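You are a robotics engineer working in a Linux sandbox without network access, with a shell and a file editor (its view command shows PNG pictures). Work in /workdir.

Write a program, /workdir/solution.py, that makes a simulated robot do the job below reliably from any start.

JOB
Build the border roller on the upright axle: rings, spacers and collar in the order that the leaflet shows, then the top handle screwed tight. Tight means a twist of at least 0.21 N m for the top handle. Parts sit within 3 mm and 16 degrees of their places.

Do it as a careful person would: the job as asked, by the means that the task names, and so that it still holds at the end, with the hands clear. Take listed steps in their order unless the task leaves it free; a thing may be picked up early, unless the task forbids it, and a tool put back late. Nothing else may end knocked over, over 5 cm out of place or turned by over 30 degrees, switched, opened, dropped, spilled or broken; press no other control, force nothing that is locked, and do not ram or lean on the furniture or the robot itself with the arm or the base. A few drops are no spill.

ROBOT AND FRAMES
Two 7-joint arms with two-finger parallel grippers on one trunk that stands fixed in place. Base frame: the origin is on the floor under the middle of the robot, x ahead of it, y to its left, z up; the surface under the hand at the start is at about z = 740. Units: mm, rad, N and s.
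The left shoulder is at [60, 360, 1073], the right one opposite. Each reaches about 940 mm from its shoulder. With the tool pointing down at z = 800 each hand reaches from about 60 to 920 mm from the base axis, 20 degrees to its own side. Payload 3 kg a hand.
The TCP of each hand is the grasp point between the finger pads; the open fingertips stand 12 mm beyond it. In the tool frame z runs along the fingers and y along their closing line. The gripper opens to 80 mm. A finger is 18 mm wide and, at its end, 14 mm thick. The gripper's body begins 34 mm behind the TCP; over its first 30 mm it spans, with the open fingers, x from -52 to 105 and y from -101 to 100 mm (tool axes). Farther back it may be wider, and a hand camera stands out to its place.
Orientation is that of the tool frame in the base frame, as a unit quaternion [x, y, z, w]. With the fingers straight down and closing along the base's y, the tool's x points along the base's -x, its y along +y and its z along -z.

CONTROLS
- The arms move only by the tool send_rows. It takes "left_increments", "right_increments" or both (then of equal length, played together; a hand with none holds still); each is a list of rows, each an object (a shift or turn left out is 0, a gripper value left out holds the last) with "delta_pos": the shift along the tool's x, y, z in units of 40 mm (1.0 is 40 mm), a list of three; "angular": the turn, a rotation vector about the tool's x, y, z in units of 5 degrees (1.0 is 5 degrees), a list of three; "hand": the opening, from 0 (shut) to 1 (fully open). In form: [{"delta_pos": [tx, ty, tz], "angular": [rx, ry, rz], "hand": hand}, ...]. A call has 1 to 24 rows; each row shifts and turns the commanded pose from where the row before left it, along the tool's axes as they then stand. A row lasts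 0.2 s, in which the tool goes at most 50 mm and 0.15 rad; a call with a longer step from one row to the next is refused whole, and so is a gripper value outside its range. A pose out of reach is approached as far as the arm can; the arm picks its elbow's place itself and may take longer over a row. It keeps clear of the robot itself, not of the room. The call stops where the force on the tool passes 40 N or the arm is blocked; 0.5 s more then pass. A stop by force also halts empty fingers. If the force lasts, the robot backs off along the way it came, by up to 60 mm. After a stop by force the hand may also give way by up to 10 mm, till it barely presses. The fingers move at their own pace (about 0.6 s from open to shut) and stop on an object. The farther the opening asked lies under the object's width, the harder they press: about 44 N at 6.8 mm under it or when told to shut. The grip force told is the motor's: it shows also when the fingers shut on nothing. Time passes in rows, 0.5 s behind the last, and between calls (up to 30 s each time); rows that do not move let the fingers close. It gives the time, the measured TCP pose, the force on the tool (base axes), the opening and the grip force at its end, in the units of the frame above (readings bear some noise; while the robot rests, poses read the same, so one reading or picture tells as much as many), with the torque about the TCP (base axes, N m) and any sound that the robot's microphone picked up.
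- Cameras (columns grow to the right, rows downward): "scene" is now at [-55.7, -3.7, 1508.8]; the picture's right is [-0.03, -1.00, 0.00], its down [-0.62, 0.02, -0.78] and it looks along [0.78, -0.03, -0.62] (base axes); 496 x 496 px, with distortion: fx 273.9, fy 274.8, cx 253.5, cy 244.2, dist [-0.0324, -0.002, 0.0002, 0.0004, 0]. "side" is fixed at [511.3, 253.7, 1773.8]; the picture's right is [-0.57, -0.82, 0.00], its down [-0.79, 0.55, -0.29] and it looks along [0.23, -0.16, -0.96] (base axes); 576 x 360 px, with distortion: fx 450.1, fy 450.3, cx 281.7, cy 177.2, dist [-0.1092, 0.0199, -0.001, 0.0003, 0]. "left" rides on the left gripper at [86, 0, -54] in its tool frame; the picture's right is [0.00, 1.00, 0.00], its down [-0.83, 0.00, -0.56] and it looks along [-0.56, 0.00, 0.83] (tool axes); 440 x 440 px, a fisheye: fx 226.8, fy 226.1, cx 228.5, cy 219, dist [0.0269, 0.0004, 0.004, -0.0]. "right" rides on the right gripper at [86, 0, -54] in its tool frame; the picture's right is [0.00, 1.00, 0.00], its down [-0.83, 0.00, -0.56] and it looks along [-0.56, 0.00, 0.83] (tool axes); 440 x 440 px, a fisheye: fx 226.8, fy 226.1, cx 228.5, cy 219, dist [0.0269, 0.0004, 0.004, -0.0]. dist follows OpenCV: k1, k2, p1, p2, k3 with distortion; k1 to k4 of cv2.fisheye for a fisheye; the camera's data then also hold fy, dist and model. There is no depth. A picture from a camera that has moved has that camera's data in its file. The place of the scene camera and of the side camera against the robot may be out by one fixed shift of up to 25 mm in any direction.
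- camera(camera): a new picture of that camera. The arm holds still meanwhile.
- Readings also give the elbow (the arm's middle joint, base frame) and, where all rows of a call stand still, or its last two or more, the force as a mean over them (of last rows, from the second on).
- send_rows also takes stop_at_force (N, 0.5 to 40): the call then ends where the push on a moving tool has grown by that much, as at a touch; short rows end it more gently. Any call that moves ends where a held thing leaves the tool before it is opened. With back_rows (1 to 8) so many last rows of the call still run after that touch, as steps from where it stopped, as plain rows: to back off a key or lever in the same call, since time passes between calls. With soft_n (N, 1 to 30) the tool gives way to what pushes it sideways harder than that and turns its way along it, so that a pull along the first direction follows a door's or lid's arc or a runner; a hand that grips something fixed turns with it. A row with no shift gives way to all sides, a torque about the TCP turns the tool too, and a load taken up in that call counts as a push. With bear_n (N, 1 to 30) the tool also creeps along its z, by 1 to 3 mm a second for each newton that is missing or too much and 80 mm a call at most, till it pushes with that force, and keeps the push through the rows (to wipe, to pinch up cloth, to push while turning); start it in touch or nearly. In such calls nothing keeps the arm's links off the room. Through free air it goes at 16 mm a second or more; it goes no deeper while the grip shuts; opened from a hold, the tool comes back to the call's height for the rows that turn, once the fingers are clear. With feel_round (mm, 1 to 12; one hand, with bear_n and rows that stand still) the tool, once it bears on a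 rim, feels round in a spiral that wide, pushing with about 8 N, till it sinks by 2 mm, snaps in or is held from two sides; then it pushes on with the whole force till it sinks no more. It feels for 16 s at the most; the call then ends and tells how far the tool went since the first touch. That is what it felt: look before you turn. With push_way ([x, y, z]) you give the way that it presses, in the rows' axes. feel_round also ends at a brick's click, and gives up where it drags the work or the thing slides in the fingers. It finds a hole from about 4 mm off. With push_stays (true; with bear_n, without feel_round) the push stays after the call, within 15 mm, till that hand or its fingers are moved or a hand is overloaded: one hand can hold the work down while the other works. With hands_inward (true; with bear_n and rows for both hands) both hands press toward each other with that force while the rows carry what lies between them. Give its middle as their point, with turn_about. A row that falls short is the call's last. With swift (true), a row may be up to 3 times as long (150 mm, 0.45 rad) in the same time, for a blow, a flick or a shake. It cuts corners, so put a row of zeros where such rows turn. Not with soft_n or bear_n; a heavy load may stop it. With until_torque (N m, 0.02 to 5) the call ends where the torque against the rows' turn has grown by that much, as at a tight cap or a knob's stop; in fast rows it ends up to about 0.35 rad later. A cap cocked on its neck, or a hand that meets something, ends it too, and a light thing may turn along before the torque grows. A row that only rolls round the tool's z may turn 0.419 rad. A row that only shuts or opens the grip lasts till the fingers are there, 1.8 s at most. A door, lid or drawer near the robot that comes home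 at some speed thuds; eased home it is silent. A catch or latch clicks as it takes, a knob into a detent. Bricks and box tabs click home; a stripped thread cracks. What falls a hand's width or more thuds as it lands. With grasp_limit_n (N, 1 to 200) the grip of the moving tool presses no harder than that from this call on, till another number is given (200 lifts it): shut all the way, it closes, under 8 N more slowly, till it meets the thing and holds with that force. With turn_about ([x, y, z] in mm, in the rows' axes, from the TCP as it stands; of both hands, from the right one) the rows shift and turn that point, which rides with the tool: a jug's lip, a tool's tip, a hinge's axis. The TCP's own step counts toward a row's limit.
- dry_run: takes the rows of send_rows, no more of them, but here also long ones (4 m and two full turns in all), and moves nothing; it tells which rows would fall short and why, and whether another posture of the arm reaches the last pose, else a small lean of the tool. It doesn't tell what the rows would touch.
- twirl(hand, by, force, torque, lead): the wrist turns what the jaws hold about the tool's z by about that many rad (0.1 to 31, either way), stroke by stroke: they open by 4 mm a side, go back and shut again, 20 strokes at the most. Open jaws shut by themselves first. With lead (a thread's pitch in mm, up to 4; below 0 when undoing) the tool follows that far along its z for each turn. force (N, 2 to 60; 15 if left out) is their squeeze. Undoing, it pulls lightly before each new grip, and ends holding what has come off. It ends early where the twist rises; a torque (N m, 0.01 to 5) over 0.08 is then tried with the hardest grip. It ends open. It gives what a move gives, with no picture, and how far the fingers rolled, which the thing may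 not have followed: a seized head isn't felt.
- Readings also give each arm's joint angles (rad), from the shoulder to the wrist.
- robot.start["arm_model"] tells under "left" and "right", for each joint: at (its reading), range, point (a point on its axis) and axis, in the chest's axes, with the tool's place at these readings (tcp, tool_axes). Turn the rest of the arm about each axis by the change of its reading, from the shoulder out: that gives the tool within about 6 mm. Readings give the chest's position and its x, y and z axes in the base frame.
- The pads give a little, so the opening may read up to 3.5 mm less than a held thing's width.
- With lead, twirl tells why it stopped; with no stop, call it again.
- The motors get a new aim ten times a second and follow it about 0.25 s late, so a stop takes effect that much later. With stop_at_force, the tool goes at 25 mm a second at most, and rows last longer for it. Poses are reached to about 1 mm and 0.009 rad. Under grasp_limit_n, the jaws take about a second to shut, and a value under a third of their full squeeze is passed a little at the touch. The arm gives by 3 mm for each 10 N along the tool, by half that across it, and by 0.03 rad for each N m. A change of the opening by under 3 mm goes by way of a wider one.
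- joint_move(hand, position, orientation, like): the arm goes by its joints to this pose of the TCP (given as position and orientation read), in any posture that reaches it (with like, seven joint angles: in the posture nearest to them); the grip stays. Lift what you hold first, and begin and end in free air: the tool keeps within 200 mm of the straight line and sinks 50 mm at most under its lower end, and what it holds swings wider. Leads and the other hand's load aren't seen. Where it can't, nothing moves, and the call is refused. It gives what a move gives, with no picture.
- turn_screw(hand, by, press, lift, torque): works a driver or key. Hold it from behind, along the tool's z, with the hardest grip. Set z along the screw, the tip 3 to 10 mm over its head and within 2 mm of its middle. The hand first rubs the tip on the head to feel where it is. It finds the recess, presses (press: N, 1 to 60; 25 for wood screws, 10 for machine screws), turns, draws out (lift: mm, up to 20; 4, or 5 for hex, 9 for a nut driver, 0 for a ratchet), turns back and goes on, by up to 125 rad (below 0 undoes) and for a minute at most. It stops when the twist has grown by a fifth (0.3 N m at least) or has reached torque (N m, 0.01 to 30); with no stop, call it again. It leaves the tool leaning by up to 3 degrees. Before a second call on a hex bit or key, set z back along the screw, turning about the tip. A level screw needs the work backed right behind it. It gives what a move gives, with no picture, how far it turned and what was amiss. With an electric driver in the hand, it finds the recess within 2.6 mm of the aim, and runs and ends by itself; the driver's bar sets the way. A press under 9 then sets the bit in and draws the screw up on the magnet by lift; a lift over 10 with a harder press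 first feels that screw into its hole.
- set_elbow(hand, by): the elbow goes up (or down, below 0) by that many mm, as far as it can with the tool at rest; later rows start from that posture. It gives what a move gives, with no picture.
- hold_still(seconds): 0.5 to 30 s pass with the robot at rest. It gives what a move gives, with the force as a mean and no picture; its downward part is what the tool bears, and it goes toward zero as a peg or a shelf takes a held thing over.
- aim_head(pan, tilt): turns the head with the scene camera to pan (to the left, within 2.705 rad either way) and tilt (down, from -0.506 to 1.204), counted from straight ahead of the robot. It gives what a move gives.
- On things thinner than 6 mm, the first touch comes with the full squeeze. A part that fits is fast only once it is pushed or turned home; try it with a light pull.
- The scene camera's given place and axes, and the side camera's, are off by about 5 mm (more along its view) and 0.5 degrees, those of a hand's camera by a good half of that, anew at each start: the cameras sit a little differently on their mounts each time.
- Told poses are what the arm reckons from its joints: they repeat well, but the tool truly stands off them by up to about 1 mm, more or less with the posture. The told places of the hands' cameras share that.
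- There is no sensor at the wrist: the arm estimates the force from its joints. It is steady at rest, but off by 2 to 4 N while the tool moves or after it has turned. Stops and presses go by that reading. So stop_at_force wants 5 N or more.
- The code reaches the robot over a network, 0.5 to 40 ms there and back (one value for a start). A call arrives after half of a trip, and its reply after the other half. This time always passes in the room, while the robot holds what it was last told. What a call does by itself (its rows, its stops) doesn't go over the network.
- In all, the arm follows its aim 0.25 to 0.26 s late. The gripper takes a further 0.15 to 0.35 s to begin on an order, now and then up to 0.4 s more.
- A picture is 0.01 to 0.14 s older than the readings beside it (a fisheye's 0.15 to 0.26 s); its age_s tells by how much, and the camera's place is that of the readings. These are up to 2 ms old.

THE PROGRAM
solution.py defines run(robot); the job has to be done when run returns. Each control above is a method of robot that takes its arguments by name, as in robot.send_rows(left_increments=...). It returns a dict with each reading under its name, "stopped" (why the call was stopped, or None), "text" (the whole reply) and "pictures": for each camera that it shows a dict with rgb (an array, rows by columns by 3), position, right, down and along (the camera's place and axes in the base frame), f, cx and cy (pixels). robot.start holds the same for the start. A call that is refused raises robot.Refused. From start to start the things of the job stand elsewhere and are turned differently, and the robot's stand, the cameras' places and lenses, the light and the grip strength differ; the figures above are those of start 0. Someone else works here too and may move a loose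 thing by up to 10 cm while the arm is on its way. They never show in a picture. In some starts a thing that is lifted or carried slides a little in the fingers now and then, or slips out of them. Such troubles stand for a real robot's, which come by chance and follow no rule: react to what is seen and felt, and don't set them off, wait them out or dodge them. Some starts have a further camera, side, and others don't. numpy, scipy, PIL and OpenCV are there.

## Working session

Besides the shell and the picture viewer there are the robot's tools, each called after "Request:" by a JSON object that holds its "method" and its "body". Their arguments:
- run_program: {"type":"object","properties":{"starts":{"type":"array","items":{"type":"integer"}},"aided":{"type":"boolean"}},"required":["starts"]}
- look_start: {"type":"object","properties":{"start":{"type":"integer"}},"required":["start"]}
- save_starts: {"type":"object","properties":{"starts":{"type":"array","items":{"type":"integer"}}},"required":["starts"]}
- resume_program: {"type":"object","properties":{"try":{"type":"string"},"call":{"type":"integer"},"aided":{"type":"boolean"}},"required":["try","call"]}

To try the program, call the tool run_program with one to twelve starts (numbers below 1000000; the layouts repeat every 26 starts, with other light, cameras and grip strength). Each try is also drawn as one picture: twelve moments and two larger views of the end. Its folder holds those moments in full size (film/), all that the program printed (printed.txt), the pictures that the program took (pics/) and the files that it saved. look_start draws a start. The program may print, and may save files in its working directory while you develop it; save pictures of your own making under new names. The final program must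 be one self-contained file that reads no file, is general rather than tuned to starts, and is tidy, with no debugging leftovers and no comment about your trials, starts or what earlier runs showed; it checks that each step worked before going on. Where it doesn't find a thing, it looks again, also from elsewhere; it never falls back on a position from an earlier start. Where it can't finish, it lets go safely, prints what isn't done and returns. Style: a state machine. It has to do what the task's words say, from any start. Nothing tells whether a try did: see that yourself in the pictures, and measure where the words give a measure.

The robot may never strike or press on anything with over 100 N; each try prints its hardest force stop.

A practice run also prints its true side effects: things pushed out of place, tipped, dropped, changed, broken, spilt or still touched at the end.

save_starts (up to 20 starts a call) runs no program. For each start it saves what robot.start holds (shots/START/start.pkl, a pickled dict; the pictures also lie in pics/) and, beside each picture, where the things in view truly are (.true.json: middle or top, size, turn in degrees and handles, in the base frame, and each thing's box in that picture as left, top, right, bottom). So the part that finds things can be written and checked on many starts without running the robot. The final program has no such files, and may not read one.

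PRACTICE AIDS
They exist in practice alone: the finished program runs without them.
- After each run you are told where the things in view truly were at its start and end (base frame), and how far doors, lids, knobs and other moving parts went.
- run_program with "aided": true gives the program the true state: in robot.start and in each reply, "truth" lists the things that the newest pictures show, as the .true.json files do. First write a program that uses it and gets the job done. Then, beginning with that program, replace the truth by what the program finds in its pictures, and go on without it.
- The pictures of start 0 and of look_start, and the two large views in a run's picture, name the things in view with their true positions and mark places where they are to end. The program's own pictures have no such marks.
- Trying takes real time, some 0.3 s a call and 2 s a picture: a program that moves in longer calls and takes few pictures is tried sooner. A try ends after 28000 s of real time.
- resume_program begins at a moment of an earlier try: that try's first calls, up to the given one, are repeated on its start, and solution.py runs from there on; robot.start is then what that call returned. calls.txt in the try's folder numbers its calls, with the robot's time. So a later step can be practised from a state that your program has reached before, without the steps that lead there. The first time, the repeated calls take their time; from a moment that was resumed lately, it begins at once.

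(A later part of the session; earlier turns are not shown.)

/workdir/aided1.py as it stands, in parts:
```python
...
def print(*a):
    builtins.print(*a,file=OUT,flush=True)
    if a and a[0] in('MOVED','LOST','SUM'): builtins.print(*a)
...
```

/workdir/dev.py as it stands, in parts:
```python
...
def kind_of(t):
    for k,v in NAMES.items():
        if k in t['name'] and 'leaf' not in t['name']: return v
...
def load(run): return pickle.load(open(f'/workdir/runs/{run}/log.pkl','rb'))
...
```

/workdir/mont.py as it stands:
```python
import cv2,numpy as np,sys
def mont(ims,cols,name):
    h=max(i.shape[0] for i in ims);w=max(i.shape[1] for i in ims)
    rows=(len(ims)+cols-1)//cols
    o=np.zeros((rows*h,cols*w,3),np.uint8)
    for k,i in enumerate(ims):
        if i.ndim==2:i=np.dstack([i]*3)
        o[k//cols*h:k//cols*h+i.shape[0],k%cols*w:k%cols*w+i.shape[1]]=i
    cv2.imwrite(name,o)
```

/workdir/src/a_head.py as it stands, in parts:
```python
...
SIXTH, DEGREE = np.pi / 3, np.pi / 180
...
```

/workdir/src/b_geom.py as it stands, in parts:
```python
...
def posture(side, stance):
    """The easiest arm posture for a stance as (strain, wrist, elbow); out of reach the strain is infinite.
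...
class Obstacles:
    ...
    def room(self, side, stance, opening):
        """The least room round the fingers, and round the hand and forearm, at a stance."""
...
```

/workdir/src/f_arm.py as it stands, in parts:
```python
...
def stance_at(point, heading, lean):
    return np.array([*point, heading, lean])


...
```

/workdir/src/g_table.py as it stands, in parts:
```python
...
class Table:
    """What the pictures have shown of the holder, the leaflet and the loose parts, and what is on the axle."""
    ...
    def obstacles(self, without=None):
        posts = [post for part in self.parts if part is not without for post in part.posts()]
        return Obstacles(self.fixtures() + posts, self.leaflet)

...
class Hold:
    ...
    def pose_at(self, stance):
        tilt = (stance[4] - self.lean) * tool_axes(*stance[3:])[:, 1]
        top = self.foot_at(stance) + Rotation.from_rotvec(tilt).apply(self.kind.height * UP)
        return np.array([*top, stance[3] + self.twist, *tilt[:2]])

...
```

```bash
cd /workdir && cat src/h_job.py
```

```text
# ---------------------------------------------------------------- the job

# Stances of the left hand that look over its half of the table; the right hand's are their mirror images.
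LOOKOUTS = np.array([(720, 300, 1030, 0, 34), (830, 280, 1020, 0, 45), (740, 110, 1030, -20, 34),
                     (670, 170, 1030, -15, 12), (820, 110, 1030, -18, 45), (690, 420, 1030, 5, 15),
                     (850, 420, 1020, 5, 45), (740, 560, 1030, 20, 30)]) * [1, 1, 1, DEGREE, DEGREE]
PARKING = np.array([740, 400, 1020, 0, 20 * DEGREE])
SCREWING_LEAN, SCREWING_GRIP = 20 * DEGREE, 32


def for_side(arm, stance):
    return stance * [1, arm.mirror, 1, arm.mirror, 1]


class Job:
    """The state machine: each state is a method that returns the next one, or None at the end."""

    def __init__(self, robot):
        self.arms = {side: Arm(robot, side) for side in SHOULDER}
        self.arm, self.table = None, Table()
        self.order = self.target = self.grasp = self.hold = self.tip = self.heading = None
        self.last_seen, self.visits, self.trouble = None, Counter(), None

    def run(self):
        state = self.survey
        while state is not None:
            try:
                state = state()
            except self.arms['left'].robot.Refused as refusal:
                state = None if state == self.give_up else self.fail(f'the robot refused a call ({refusal})')

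    # ---- helpers

    @property
    def kind(self):
        """The kind of part that goes on next."""
        return (self.order + [HANDLE])[len(self.table.stack)]

    def fail(self, trouble):
        self.trouble = trouble
        return self.give_up

    def again(self, step, limit):
        """Count a try of a step for the present part, and tell whether it is still within the limit."""
        self.visits[step, len(self.table.stack)] += 1
        return self.visits[step, len(self.table.stack)] <= limit

    def use(self, side):
        """Work with one arm, the other out of its way."""
        if self.arm is not None and self.arm.side != side:
            self.go(for_side(self.arm, PARKING))
        self.arm = self.arms[side]

    def go(self, stance, opening=None):
        return self.arm.travel(stance, self.table.obstacles(), opening=opening)

    def look_from(self, side, stance):
        self.use(side)
        self.go(stance, 80)
        return self.arm.look()

    def lookouts(self, first, last):
        return [(side, for_side(arm, stance)) for side, arm in self.arms.items() for stance in LOOKOUTS[first:last]]

    def holding(self):
        across = 2 * (HANDLE_FLAT if self.kind == HANDLE else self.kind.radius)
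        return -4 < self.arm.width - across < (4.5 if self.kind == HANDLE else 1.5)

    def facing_axle(self):
        return bearing(self.arm.side, self.tip) + self.arm.mirror * 10 * DEGREE

    # ---- finding things

    def survey(self):
        """Find the leaflet, the holder and the loose parts, from more places if need be."""
        table, views = self.table, []
        for first, last in ((0, 3), (3, 5), (5, 7)):
            views += [self.look_from(side, stance) for side, stance in self.lookouts(first, last)]
            (leaflet, leaflet_fit), (holder, holder_fit) = find_leaflet(views), find_holder(views)
            if leaflet_fit > 0.4 and holder_fit > 0.4:
                table.leaflet, table.holder, table.parts = leaflet, holder, []
                self.tip = pose_at(*holder[:2], TIP_Z, holder[3] + np.pi / 2)
                for view in views:
                    table.note(view)
                if all(len(table.loose(kind)) >= kind.count for kind in (*DISCS, HANDLE)):
                    break
        if table.holder is None:
            return self.fail('the leaflet or the holder was not found')
        return self.read

    def read(self):
        """Read the order of the parts off the leaflet's drawing, from close by."""
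        leaflet, obstacles = self.table.leaflet, self.table.obstacles()
        drawing = place(on_sheet(DRAWING_AXIS, 0.0)[None], leaflet[None])[0, 0]
        for distance, lean, side in itertools.product((190, 240, 290, 150), (55, 45), SHOULDER):
            point = drawing - distance * heading_vector(leaflet[3]) + 290 * UP
            stance = stance_at(point, leaflet[3], lean * DEGREE)
            if (posture(side, stance)[0] < 3 and min(obstacles.room(side, stance, 80)) > 20
                    and apart(point, SHOULDER[side]) > 600 and MIRROR[side] * point[1] > -40):
                self.order = read_order(self.look_from(side, stance), leaflet)
                if self.order:
                    return self.choose
        for side, stance in self.lookouts(0, 7):
            self.order = read_order(self.look_from(side, stance), leaflet)
            if self.order:
                return self.choose
        return self.fail('the leaflet could not be read')

    def search(self):
        """Look over the table for the next part, beginning where it was last seen."""
        if not self.again('search', 3):
            return self.fail(f'no {self.kind.name} was found where a hand can take it')
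        near = self.tip if self.last_seen is None else self.last_seen
        for side, stance in sorted(self.lookouts(0, None), key=lambda lookout: (
                MIRROR[lookout[0]] * near[1] < 0, apart(lookout[1], near))):
            self.table.note(self.look_from(side, stance))
            if any(plan_grasp(self.table, part) for part in self.table.loose(self.kind)):
                return self.choose
        return self.search

    # ---- taking a part

    def choose(self):
        """Choose the next part and a grasp; of two alike, first the one that is harder to take."""
        wanted = (self.order + [HANDLE])[len(self.table.stack):].count(self.kind)
        plans = [(plan, part) for part in self.table.loose(self.kind) if (plan := plan_grasp(self.table, part))]
        if not plans:
            return self.search
        if not self.again('choose', 12):
            return self.fail(f'the {self.kind.name} could not be taken')
        (_, side, self.grasp), self.target = max(plans[:wanted], key=lambda option: option[0][0])
        self.last_seen = self.target.pose
        self.use(side)
        return self.hover

    def hover(self):
        """Look at the part and its neighbours from just above, and choose again if they aren't as thought."""
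        self.go(raised(self.grasp, 70), jaw_opening(self.kind))
        view, planned = self.arm.look(), self.target
        self.table.remove(planned)
        self.table.note(view)
        self.target = self.table.part_at(planned.pose)
        if self.target is None or self.target.kind != self.kind or apart(self.target.pose, planned.pose) > 12:
            return self.choose
        self.grasp = grasp_stance(self.target, *self.grasp[3:])
        return self.pick if grasp_cost(self.table, self.target, self.arm.side, self.grasp) < 12 else self.choose

    def pick(self):
        """Go down round the part, making sure on the way that it still lies there, and grip it."""
        arm, pose = self.arm, self.target.pose
        arm.move(raised(self.grasp, 45))
        for height, leeway in ((22, 4.0), (0, 2.5)):
            arrived = arm.feel(raised(self.grasp, height), 4.0)
            view, expected = arm.look(), pose
            pose, fit = fit_standing(view, self.kind, pose, 6.0)
            if not arrived or fit < 0.36 or apart(pose, expected) > leeway:
                arm.rise_to(self.grasp[2] + 70)
                return self.hover if self.again('hover', 12) else self.fail(f'the {self.kind.name} could not be taken')
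            self.grasp = grasp_stance(self.target._replace(pose=pose), *self.grasp[3:])
        if self.kind != HANDLE:
            pose[3] = bore_yaw(view, pose)
        arm.grip(0)
        if not self.holding():
            arm.grip(jaw_opening(self.kind))
            arm.rise_to(self.grasp[2] + 70)
            return self.choose
        self.hold = Hold(self.kind, pose, arm.actual())
        self.hold.foot[1] = 0.0
        self.table.remove(self.target)
        return self.carry

    def set_down(self):
        """Put a part that is badly held on the table, to take it anew."""
        arm, hold = self.arm, self.hold
        plan = plan_set_down(self.table, arm.side, hold, arm.stance)
        stance = self.grasp if plan is None else plan[2]
        arm.travel(raised(stance, 25), self.table.obstacles(), TABLE_Z + 110, hold.rims())
        if not self.holding():
            return self.recover
        arm.feel(raised(stance, -4), 2.0, 5.0)
        arm.grip(jaw_opening(self.kind))
        arm.rise_to(stance[2] + 70)
        return self.recover

    def recover(self):
        """The part has left the fingers: it is on the axle or somewhere on the table."""
        self.hold, self.last_seen = None, self.arm.stance
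        self.arm.grip(jaw_opening(self.kind), grasp_limit_n=200)
        if self.kind != HANDLE and apart(self.arm.stance, self.tip) < 30:
            self.arm.rise_to(TIP_Z + 25)
            if self.height_on_axle()[1] > 0.5:
                return self.inspect
        self.table.note(self.look_from(self.arm.side, raised(self.arm.stance, TIP_Z + 70 - self.arm.stance[2])))
        return self.choose

    # ---- putting a disc on the axle

    def aiming_stance(self, further=0.0):
        """Where the camera looks down on the tip past the held part, the part's flats set to the shaft's."""
        hold, facing = self.hold, self.facing_axle()
        if self.kind == HANDLE:
            self.heading = facing + SIXTH / 2
        else:
            self.heading = facing + wrap(self.tip[3] - hold.twist - facing, SIXTH)
        back = max(86 * np.cos(hold.lean) - 54 * np.sin(hold.lean), self.kind.radius + 14) + further
        return hold.stance_for(self.tip[:3] + 13 * UP - back * heading_vector(self.heading), self.heading)

    def carry(self):
        """Carry the part low over the table, and up beside the axle."""
        floor = self.hold.stance_for((TABLE_Z + 55) * UP, 0.0)[2]
        self.arm.travel(self.aiming_stance(), self.table.obstacles(), floor, self.hold.rims())
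        return self.aim if self.holding() else self.recover

    def aim(self):
        """See in one picture how the part sits in the fingers and where the tip is."""
        if not self.again('aim', 9):
            return self.fail(f'the {self.kind.name} would not go on the axle')
        for further in (0, 8, 16, 4):
            stance = self.aiming_stance(further)
            if np.abs((stance - self.arm.stance) * [1, 1, 1, 30, 60]).max() > 3:
                self.arm.rise_to(stance[2])
                self.arm.move(stance, 15.0)
            view = self.arm.look()
            if not self.holding():
                return self.recover
            (hold, fit), (tip, tip_fit) = self.hold.seen(view, self.arm.actual()), fit_tip(view, self.tip)
            if fit > 0.27:
                swung, self.hold = hold.lean != self.hold.lean, hold
                if not 5 * DEGREE < hold.lean < 52 * DEGREE:
                    break
                if tip_fit > 0.5 and not swung:
                    self.tip = tip
                    self.aiming_stance()
                    return self.seat if self.kind == HANDLE else self.thread
        return self.set_down

    def thread(self):
        """Lower the disc over the tip and down the shaft as far as the hand can go, and let it go there."""
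        arm, hold = self.arm, self.hold
        over = hold.stance_for(self.tip[:3] + 13 * UP, self.heading)
        arm.move(over, 12.0)
        ahead = (self.tip[:3] - over[:3]) @ heading_vector(self.heading)
        lowest = max(hold.foot_at(over)[2] - over[2] + lowest_over_axle(hold.lean, ahead), self.table.stack_top - 2)
        for turn in np.array([0, 7, -7, 14, -14, 21, -21, 28]) * DEGREE:
            if turn:
                arm.move(hold.stance_for(np.array([*self.tip[:2], HEX_END_Z + 4]), self.heading + turn), 4.0,
                         until_torque=0.4)
            arm.feel(hold.stance_for(np.array([*self.tip[:2], lowest]), self.heading + turn))
            foot = hold.foot_at(arm.actual())[2]
            if not self.holding():
                return self.recover
            if foot > TIP_Z - 9:
                break
            if foot < max(HEX_END_Z - 7, self.table.stack_top + 3):
                arm.grip(jaw_opening(self.kind))
                self.hold = None
                arm.rise_to(TIP_Z + 20)
                return self.inspect
        arm.feel(raised(arm.stance, over[2] - arm.stance[2]), force=10)
        return self.aim

    def height_on_axle(self):
        """How far above its place the next disc shows on the axle, seen aslant, and how well it fits."""
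        facing, seat = self.facing_axle(), self.table.stack_top + self.kind.height
        self.arm.move(stance_at(self.tip[:3] + 5 * UP - 120 * heading_vector(facing), facing, 45 * DEGREE))
        height, fit = fit_threaded(self.arm.look(), self.kind, self.tip, seat - 5)
        return height - seat, fit

    def inspect(self):
        """Make sure that the disc has slid all the way down, and push it down if it hasn't."""
        arm, (excess, fit) = self.arm, self.height_on_axle()
        if excess < 5 or fit < 0.3:
            self.table.stack.append(self.kind)
            return self.choose
        if not self.again('push', 3):
            return self.fail(f'the {self.kind.name} sticks on the axle')
        over = stance_at(self.tip[:3] + 30 * UP - 2 * heading_vector(self.facing_axle()), self.facing_axle(), 45 * DEGREE)
        arm.rise_to(over[2])
        arm.move(over, opening=19)
        lowest = max(lowest_over_axle(over[4], 2.0), self.table.stack_top + self.kind.height + 13)
        arm.feel(raised(over, lowest - over[2]), force=12)
        arm.rise_to(TIP_Z + 20)
        return self.inspect

    # ---- the handle

    def seat(self):
        """Lower the handle until the tip has sunk into it."""
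        arm, over = self.arm, self.hold.stance_for(self.tip[:3] + 13 * UP, self.heading)
        arm.move(over, 12.0)
        arm.feel(raised(over, -28), 1.5, 5.0)
        view = arm.look()
        if not self.holding():
            return self.recover
        hold, fit = self.hold.seen(view, arm.actual())
        foot = (hold if fit > 0.27 else self.hold).foot_at(arm.actual())
        if abs(foot[2] - (TIP_Z - 9)) < 4.5:
            return self.screw
        arm.rise_to(over[2])
        return self.aim

    def stroke(self, start, way):
        """From a stance, turn the handle by a sixth about the axle; tell whether it followed the fingers."""
        arm, flats = self.arm, 2 * HANDLE_FLAT
        for share in (1 / 3, 2 / 3, 1):
            arm.move(start + way * share * np.array([0, 0, 1.5, SIXTH, 0]), touching=True, until_torque=0.6)
            if arm.width > flats + 0.8:
                return False
        return True

    def regrip(self, stance):
        self.arm.grip(38)
        self.arm.move(stance)
        self.arm.grip(0, grasp_limit_n=SCREWING_GRIP)

    def screw(self):
        """Turn the handle home. The grip is set so that its corners part the fingers once it is tight."""
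        arm = self.arm
        start = stance_at([*self.tip[:2], arm.stance[2]], self.heading, SCREWING_LEAN)
        self.stroke(arm.stance, -1)
        for strokes in range(1, 48):
            self.regrip(start)
            if not self.holding():
                return self.recover
            if not self.stroke(start, -1):
                break
        else:
            return self.fail('the handle turns but does not tighten')
        if strokes < 12:
            return self.fail('the handle jams')
        self.hold = None
        return self.finish

    # ---- the end

    def finish(self):
        self.arm.grip(50, grasp_limit_n=200)
        self.arm.rise_to(TIP_Z + 100)
        self.table.stack.append(HANDLE)
        self.arm.move(raised(for_side(self.arm, PARKING), 30))
        print('Done: the roller is built and its handle is tight.')

    def give_up(self):
        """Let go safely, clear the hands away and tell what is left."""
        if self.hold is not None and self.holding():
            return self.set_down
        if self.arm is not None:
            self.arm.grip(max(self.arm.width, 50), grasp_limit_n=200)
            self.go(for_side(self.arm, PARKING))
        left = [kind.name for kind in (self.order or list(DISCS))[len(self.table.stack):] + [HANDLE]]
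        print(f'Not done, as {self.trouble}. Still to fit: {", ".join(left)}.')


def run(robot):
    Job(robot).run()
```

```bash
cd /workdir && cat dev.py && grep -n "PUT\|skip" runs/017_start*/out.txt && grep -n "force\|thud" runs/017_start13/out.txt | head
```

```text
import pickle,glob,time,sys
import numpy as np
np.set_printoptions(precision=2,suppress=True,linewidth=200)
for f in sorted(glob.glob('/workdir/src/[a-g]_*.py')): exec(compile(open(f).read(),f,'exec'))
from mont import mont
NAMES={'line':BLACK,'wave':BLUE,'dot p':RED,'diamond':GREEN,'bar p':YELLOW,'short sp':SHORT,'long sp':LONG,'collar':COLLAR,'top handle':HANDLE}
def kind_of(t):
    for k,v in NAMES.items():
        if k in t['name'] and 'leaf' not in t['name']: return v
def hand_of(side,reading):
    return np.array(reading[side+'_position']),Rotation.from_quat(reading[side+'_orientation']).as_matrix(),reading[side+'_gripper_width']
_SH={}
def shift_of(run,side):
    if (run,side) not in _SH:
        L=[l for l in load(run) if l[1]==side][:4]
        _SH[run,side]=np.median([camera_shift(View(l[2],np.zeros(3),*hand_of(side,l[3])),*hand_of(side,l[3]))[0] for l in L],0)
    return _SH[run,side]
def view_of(run,l):
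    return View(l[2],shift_of(run,l[1]),*hand_of(l[1],l[3]))
def true_pose(t):
    k=kind_of(t); z=t['centre'][2]+k.height/2
    if abs(t['foot_top_z'][0]-740)<1.1: z=740+k.height
    return pose_at(t['centre'][0],t['centre'][1],z,np.radians(t['yaw']))
RUNS=['008_start1','009_start0','009_start24','009_start4','010_start2','010_start9']
import functools
@functools.lru_cache(3)
def load(run): return pickle.load(open(f'/workdir/runs/{run}/log.pkl','rb'))
def draw(view,outline,pose,half=40,zoom=4,im=None):
    c=view.project(pose[:3]); M=np.array([[zoom,0,(half-c[0])*zoom],[0,zoom,(half-c[1])*zoom]])
    im=cv2.warpAffine(view.picture['rgb'][...,::-1].copy(),M,(2*half*zoom,2*half*zoom),flags=cv2.INTER_CUBIC)
    for p in view.project(place(outline.mean(1),pose[None])[0]):
        q=M@[*p,1]; cv2.circle(im,(int(round(q[0]*4)),int(round(q[1]*4))),4,(255,255,0),-1,cv2.LINE_AA,2)
    return im
SURV=[f'013_start{k}' for k in (3,5,6,7,8,10,11,12)]
def true_fits(v,truth,maxtan=1.2):
    out=[]
    for t in truth:
        k=kind_of(t)
        if k in (None,HANDLE) or t['centre'][2]>760 or t['tilt']>3: continue
        p=true_pose(t); d=p[:3]-v.eye
        if np.hypot(*d[:2])>maxtan*-d[2] or not v.shows(place(circle(k.radius,0,12)[:,0],p[None])).all(): continue
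        q,s=fit_disc(v,k,p,8)
        out.append(dict(kind=k,true=p,fit=q,score=s,px=v.project(q[:3]),dist=np.linalg.norm(d)))
    return out
def hold_of(l):
    h=Hold.__new__(Hold); h.__dict__.update(l[5][3]); h.kind=[k for k in (*DISCS,HANDLE) if k.name==h.kind][0]; return h
def stance_of(l):
    p,R,w=hand_of(l[1],l[3]); return stance_at(p,np.arctan2(R[0,1],-R[1,1]),np.arctan2(R[2,0],-R[2,2]))
runs/017_start13/out.txt:44:PUT long white spacer [857.1  65.9 763. ] -27.3293371370064
runs/017_start13/out.txt:56:PUT black ring [776.2 268.2 766. ] 81.73003524888621
runs/017_start13/out.txt:69:PUT green ring [660.  154.4 766. ] 98.583329319132
runs/017_start13/out.txt:83:PUT yellow ring [696.7  78.7 766. ] 30.197280653983402
runs/017_start13/out.txt:95:PUT short brown spacer [801.3 378.2 763. ] 187.1890184755904
runs/017_start13/out.txt:108:PUT brass collar [ 743.8 -229.2  763. ] -93.08783226841837
runs/017_start13/out.txt:120:PUT blue ring [ 666.7 -300.4  766. ] -55.76826175316252
runs/017_start13/out.txt:133:PUT red ring [ 664.5 -172.   766. ] -105.81327841653746
runs/017_start13/out.txt:146:PUT top handle [ 854.5 -191.   778. ] -164.03981995280287
runs/017_start7/out.txt:34:PUT long white spacer [773.8 217.  763. ] 79.18476574319618
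runs/017_start7/out.txt:47:PUT yellow ring [673.8 346.5 766. ] 134.32182341738826
runs/017_start7/out.txt:59:PUT black ring [855.5 376.3 766. ] 41.19309626016828
runs/017_start7/out.txt:71:PUT green ring [657. 159. 766.] 35.220080102647486
runs/017_start7/out.txt:84:PUT short brown spacer [860.1 359.1 763. ] 69.3488782493383
runs/017_start7/out.txt:96:PUT brass collar [ 732.7 -129.5  763. ] -44.82965097805662
runs/017_start7/out.txt:108:PUT red ring [ 682.7 -232.9  766. ] -75.72862881792163
runs/017_start7/out.txt:122:PUT blue ring [669.3  64.9 766. ] 60.74651176171939
runs/017_start7/out.txt:135:PUT top handle [ 824.4 -126.5  778. ] -129.14680267736398
39:#43 t88.9 l n18 [846.7  69.5 928.8] h-28 l59 F [-0.9, -2.4, -4.7] Tz 0.21 w 31.1 stopped in row 15 (left hand): the force on the tool passed its limit   
40:#44 t89.5 l n21 [846.9  69.8 929.3] h-28 l59 F [-2.9, -0.4, 2.3] Tz -0.17 w 31.1 stopped in row 1 (left hand): the force on the tool changed by as much  
41:#45 t90.6 l n1 [847.6  71.2 929.1] h-28 l58 F [-4.2, -0.4, 3.4] Tz -0.21 w 46.1  thud 
52:#56 t114.4 l n11 [776.8 269.  777.1] h82 l60 F [0.3, -0.8, 2.0] Tz -0.02 w 48.6 stopped in row 7 (left hand): the force on the tool changed by as much  
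65:#69 t139.4 l n11 [660.4 153.8 775.7] h99 l59 F [0.7, 0.5, -0.3] Tz 0.05 w 48.7 stopped in row 8 (left hand): the force on the tool changed by as much  
79:#83 t173.8 l n11 [697.   78.5 776.3] h30 l59 F [1.0, 1.8, 0.5] Tz -0.03 w 48.5 stopped in row 8 (left hand): the force on the tool changed by as much  
116:#120 t256.6 r n11 [ 667.  -300.   776.5] h-56 l59 F [0.1, 1.0, -0.6] Tz -0.14 w 48.5 stopped in row 8 (right hand): the force on the tool changed by as muc  
129:#133 t284.2 r n11 [ 664.5 -172.3  775.5] h-106 l59 F [0.8, 0.1, 0.9] Tz 0.1 w 48.5 stopped in row 9 (right hand): the force on the tool changed by as muc  
```

View /workdir/runs/017_start13/film.png

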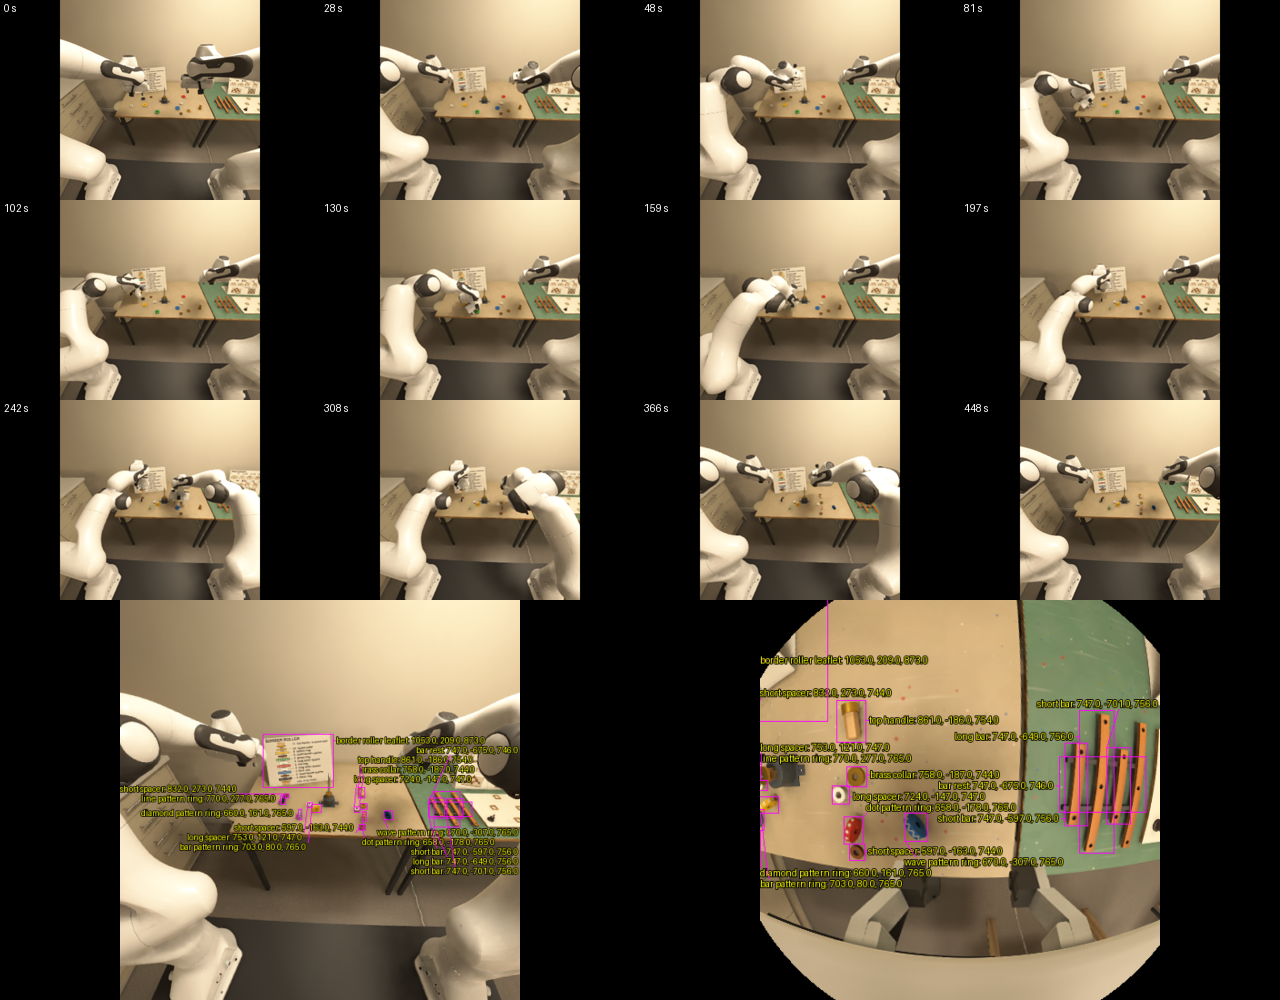

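```bash
cd /workdir && cat > t23.py <<'E'
from dev import *
T=Table(); T.holder=pose_at(777,10,740,0)
st=stance_at([857.1,65.9,763],-27.33*DEGREE,59*DEGREE)
print(T.obstacles().room('left',st,70),posture('left',st)[0])
for run in ('017_start7','017_start13'):
    L=load(run); ims=[]
    for i,l in enumerate(L):
        if l[5][0]!='x' and l[5][0]!='survey':
            im=l[2]['rgb'][...,::-1].copy(); cv2.putText(im,f'{i} {l[5][0]}',(5,20),0,0.6,(0,255,255),2); ims.append(im)
            if l[5][0]!='lookout': print(run,i,l[5][0])
    print(len(ims))
    mont([m for m in ims[:9]+ims[-6:]],5,f'v/a{run[-1]}.png')
print([ {k:t[k] for k in t} for t in L[-1][4]][:3])
E
python t23.py
```

```text
(np.float64(-6.119965332657248), np.float64(-25.75587399978376)) 0.7572694546721319
017_start7 7 fallen long white spacer
017_start7 9 fallen yellow ring
017_start7 11 fallen black ring
017_start7 13 fallen green ring
017_start7 15 fallen short brown spacer
017_start7 17 fallen brass collar
017_start7 19 fallen red ring
017_start7 21 fallen blue ring
017_start7 23 fallen top handle
017_start7 38 close
017_start7 39 close
017_start7 40 close
017_start7 41 close
017_start7 42 close
017_start7 43 close
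29
017_start13 11 fallen long white spacer
017_start13 13 fallen black ring
017_start13 15 fallen green ring
017_start13 17 fallen yellow ring
017_start13 19 fallen short brown spacer
017_start13 21 fallen brass collar
017_start13 23 fallen blue ring
017_start13 25 fallen red ring
017_start13 27 fallen top handle
017_start13 42 close
017_start13 43 close
017_start13 44 close
017_start13 45 close
017_start13 46 close
017_start13 47 close
017_start13 48 close
30
[{'name': 'line pattern ring', 'centre': [770.0, 277.0, 765.0], 'size': [50.0, 50.0, 12.0], 'yaw': -8.0, 'tilt': 90, 'foot_top_z': [736.0, 794.0]}, {'name': 'short spacer', 'centre': [597.0, -163.0, 744.0], 'size': [32.0, 32.0, 9.0], 'yaw': -105.0, 'tilt': 0, 'foot_top_z': [740.0, 749.0]}, {'name': 'wave pattern ring', 'centre': [670.0, -307.0, 765.0], 'size': [50.0, 50.0, 12.0], 'yaw': -146.0, 'tilt': 90, 'foot_top_z': [737.0, 793.0]}]
```

View /workdir/v/a7.png

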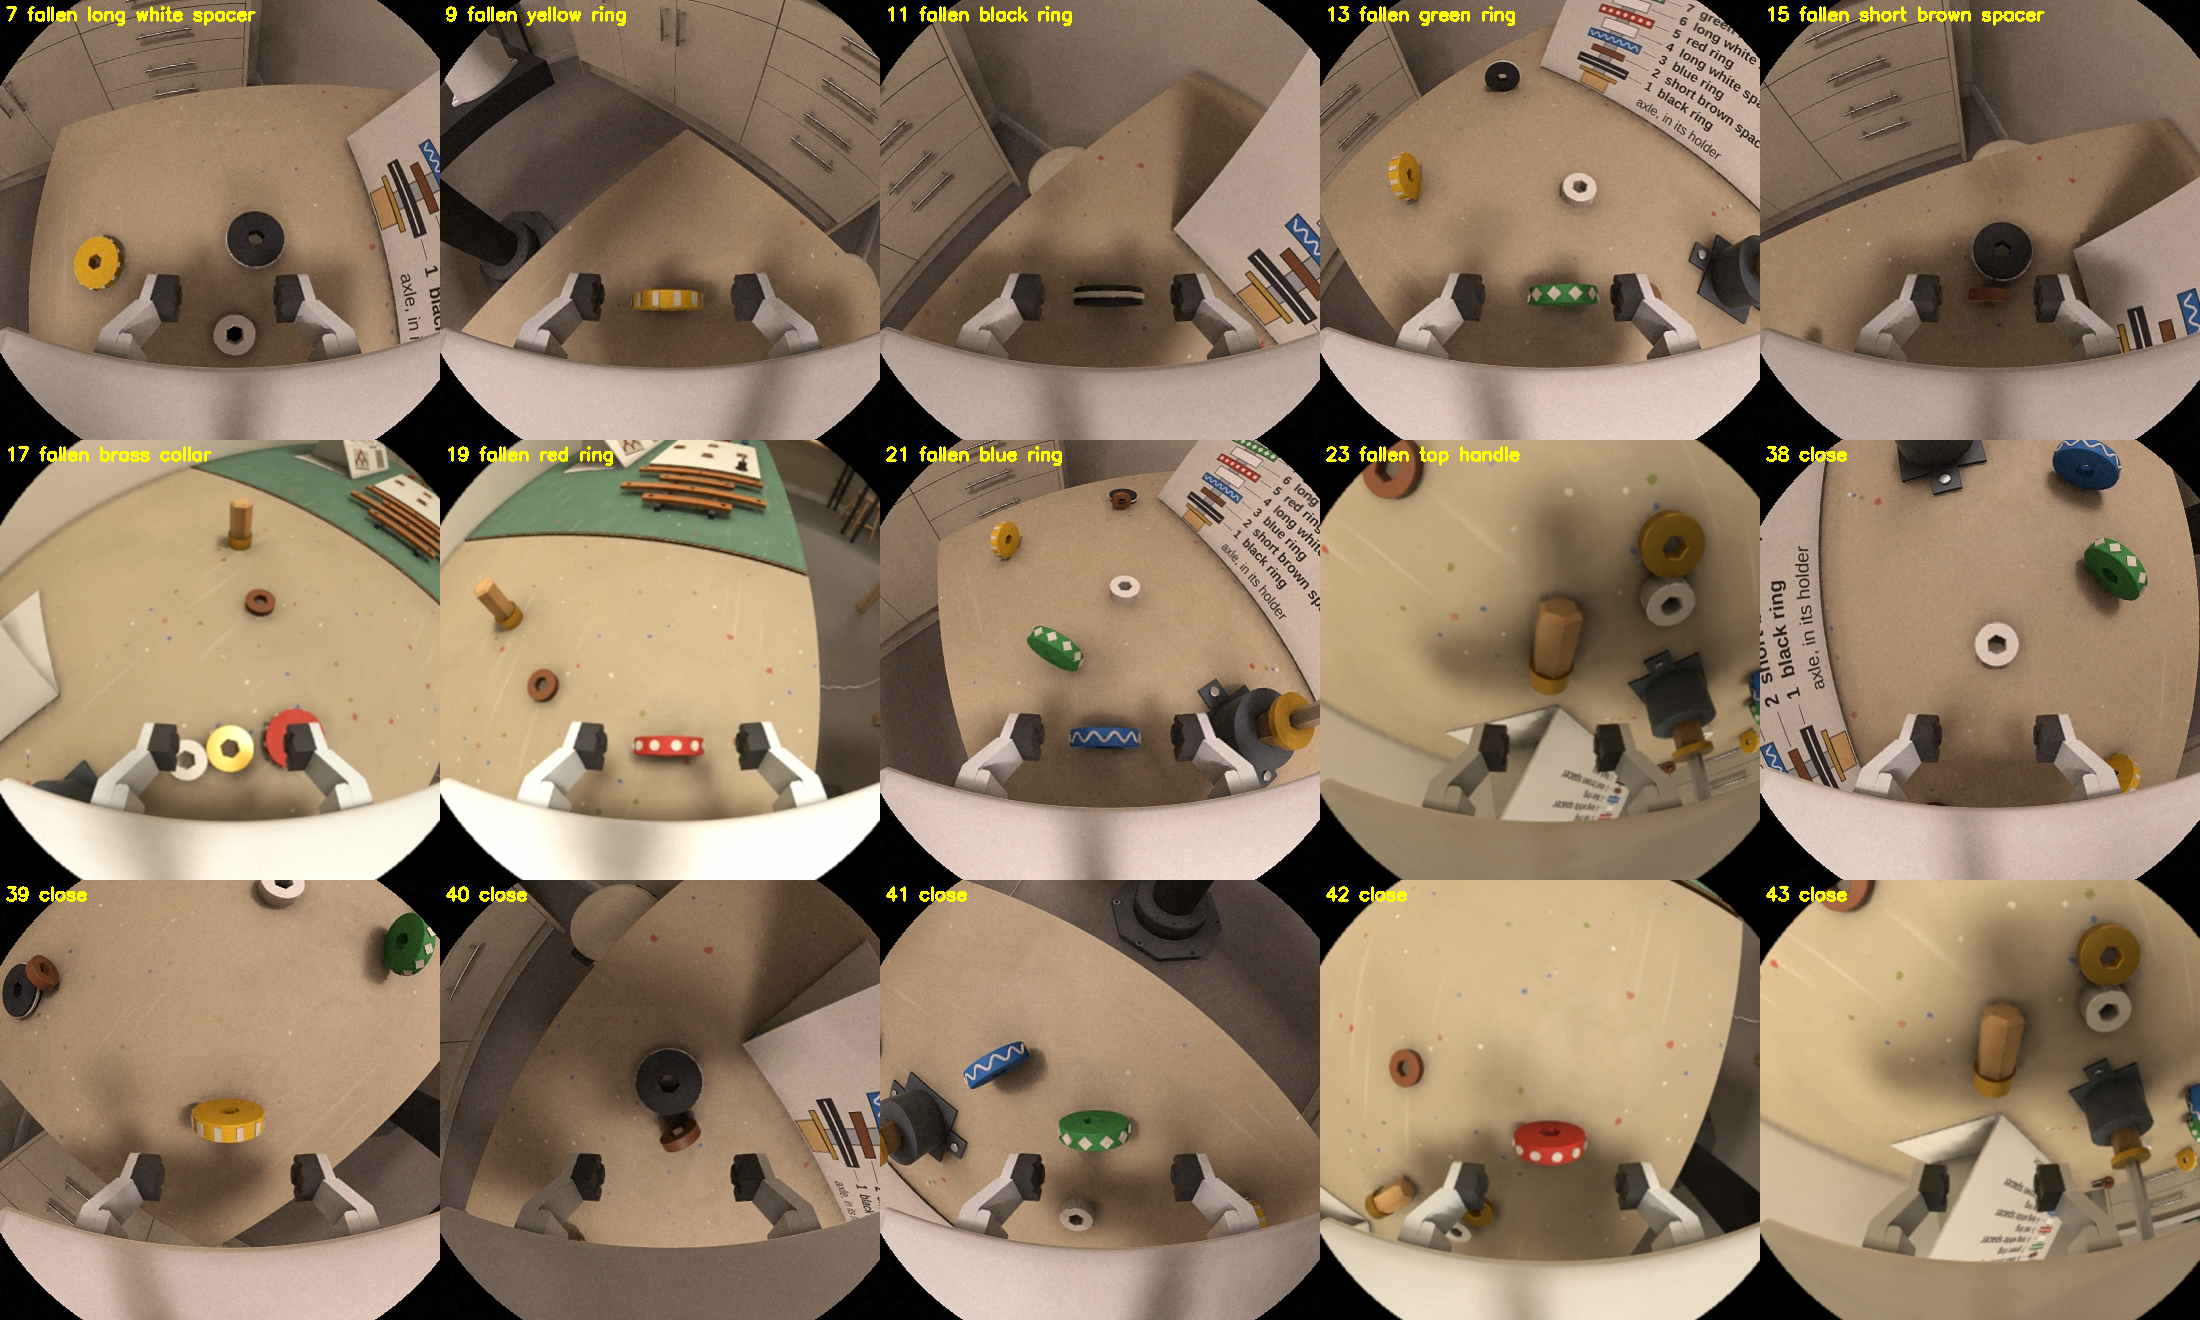

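View /workdir/v/a3.png

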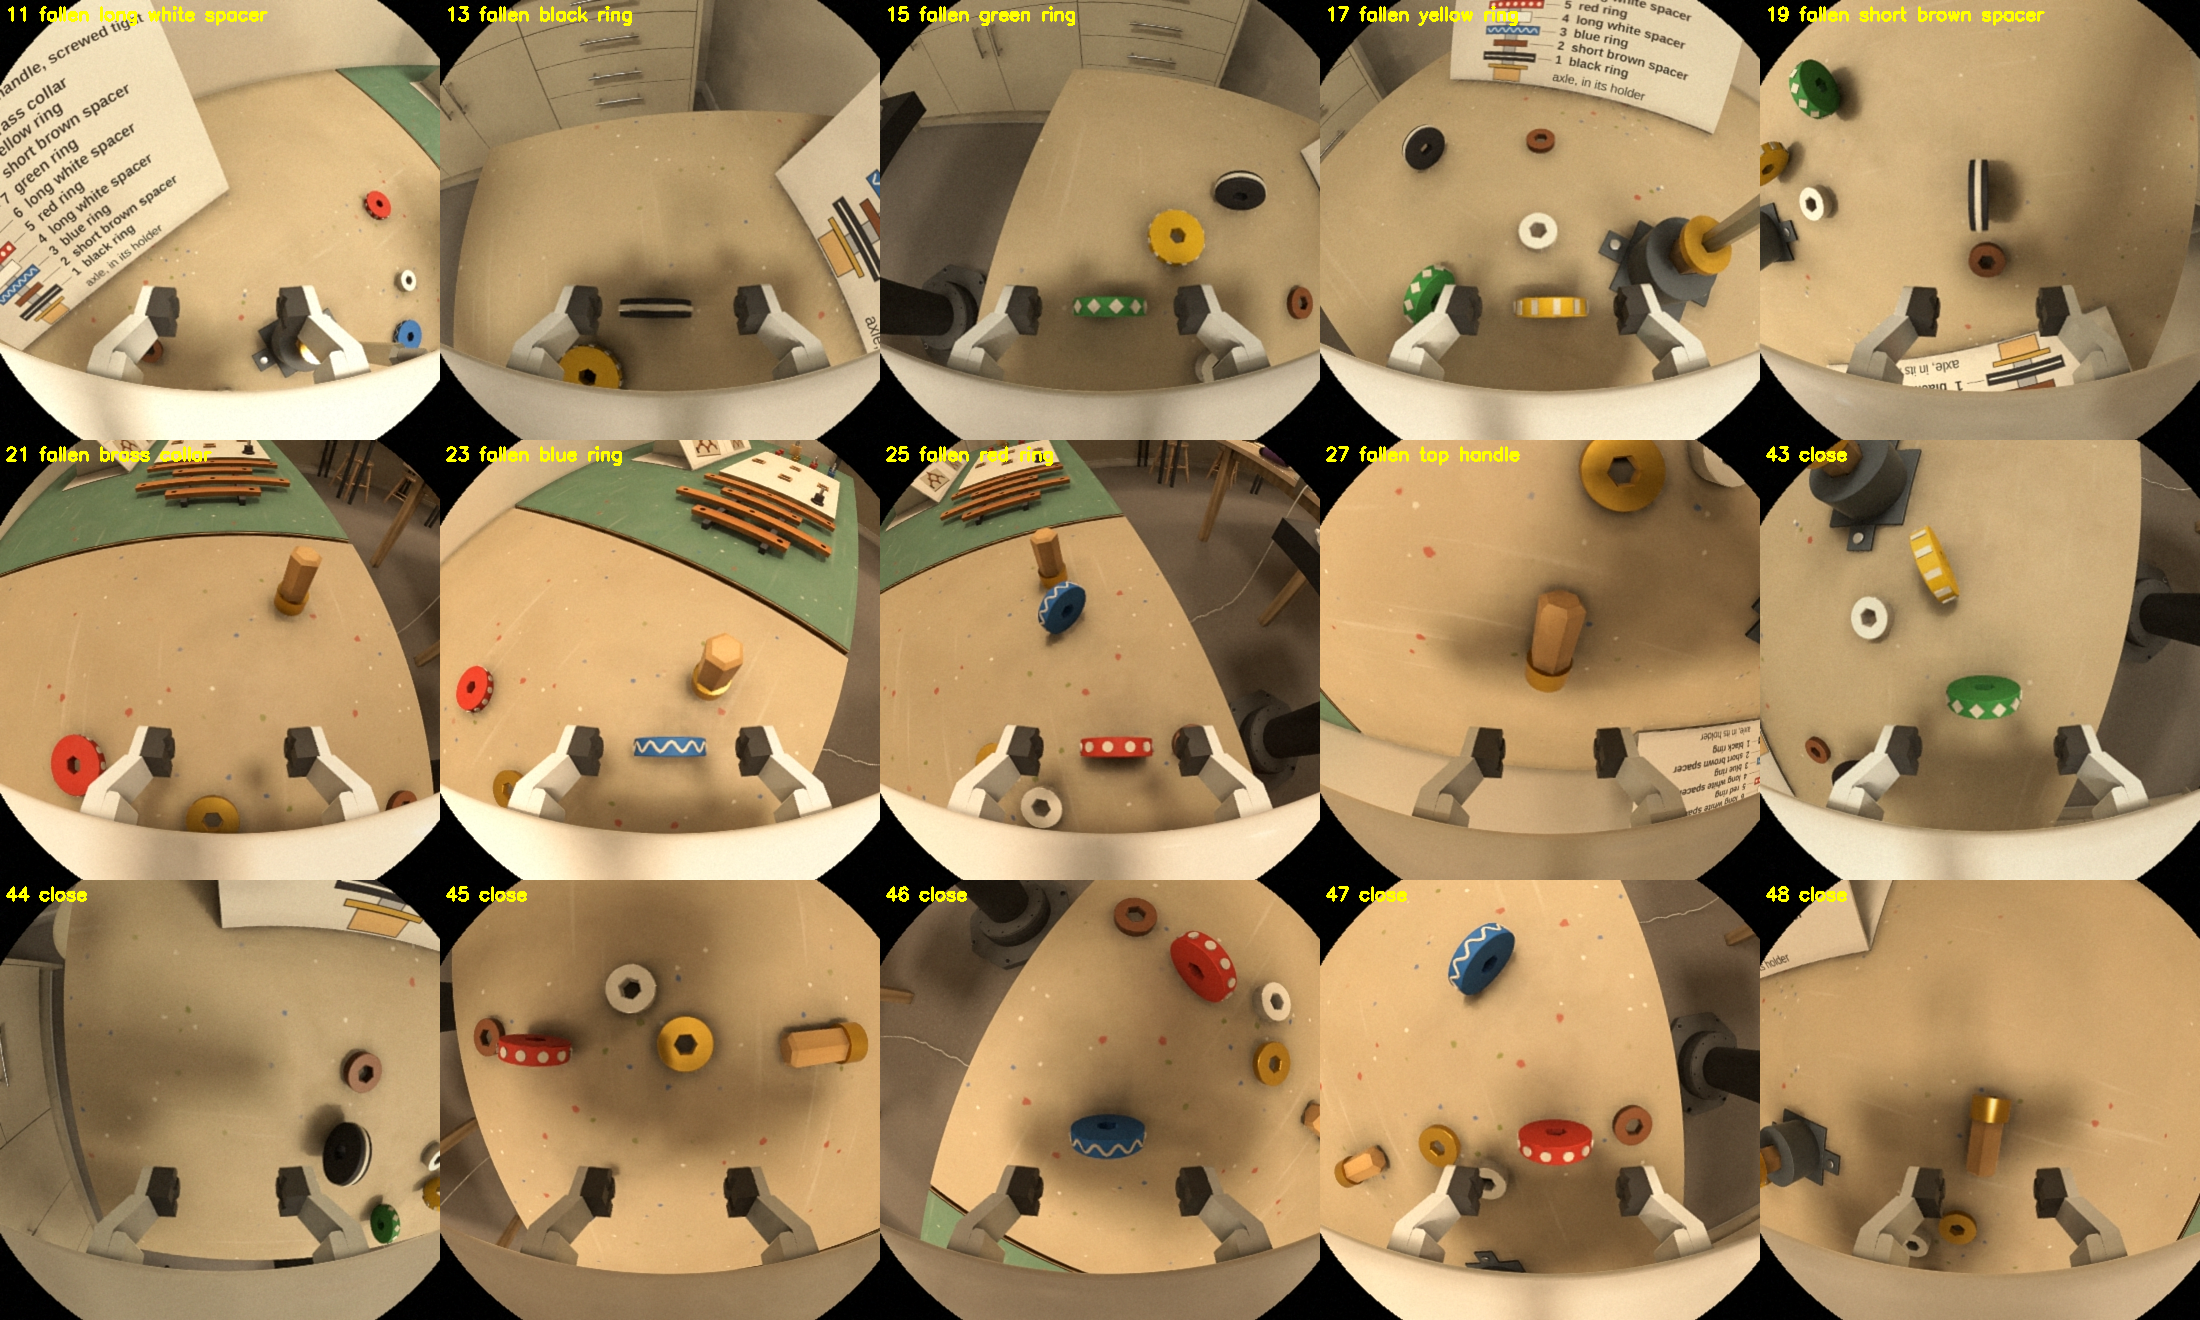

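```bash
cd /workdir && ls runs | tr '\n' ' ' && cat > t24.py <<'E'
from dev import *
import os
for run in sorted(os.listdir('runs')):
    if not os.path.exists(f'runs/{run}/log.pkl') or run<'011': continue
    try: L=load(run)
    except Exception as e: print(run,e); continue
    seen={}
    for i,l in enumerate(L):
        for t in (l[4] or []):
            if kind_of(t) and t['tilt']>8 and t['tilt']<172 and t['centre'][2]<775 and (len(l)<6 or not l[5] or not l[5][3]):
                seen.setdefault((t['name'],t['tilt'],tuple(np.round(np.array(t['centre'])/10))),[]).append(i)
    if seen: print(run,[(k[0],k[1],k[2][2],v[0],len(v)) for k,v in seen.items()])
E
python t24.py
```

```text
002_start1 004_start0 005_start0 006_start0 007_start0 008_start1 009_start0 009_start24 009_start4 010_start2 010_start9 011_start2 012_start2 013_start10 013_start11 013_start12 013_start3 013_start5 013_start6 013_start7 013_start8 014_start3 014_start5 015_start3 015_start5 015_start6 016_start10 016_start11 016_start12 016_start13 016_start14 016_start15 016_start7 016_start8 017_start13 017_start7 015_start5 [('long spacer', 90, np.float64(76.0), 36, 49)]
017_start13 [('line pattern ring', 90, np.float64(76.0), 13, 36), ('diamond pattern ring', 90, np.float64(76.0), 15, 34), ('bar pattern ring', 90, np.float64(76.0), 17, 32), ('wave pattern ring', 90, np.float64(76.0), 23, 26), ('dot pattern ring', 90, np.float64(76.0), 25, 24), ('top handle', 91, np.float64(75.0), 27, 22)]
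017_start7 [('bar pattern ring', 90, np.float64(76.0), 9, 35), ('line pattern ring', 90, np.float64(76.0), 11, 4), ('diamond pattern ring', 90, np.float64(76.0), 13, 31), ('short spacer', 90, np.float64(76.0), 15, 29), ('dot pattern ring', 90, np.float64(76.0), 19, 25), ('wave pattern ring', 90, np.float64(76.0), 21, 23), ('top handle', 91, np.float64(75.0), 23, 21)]
```

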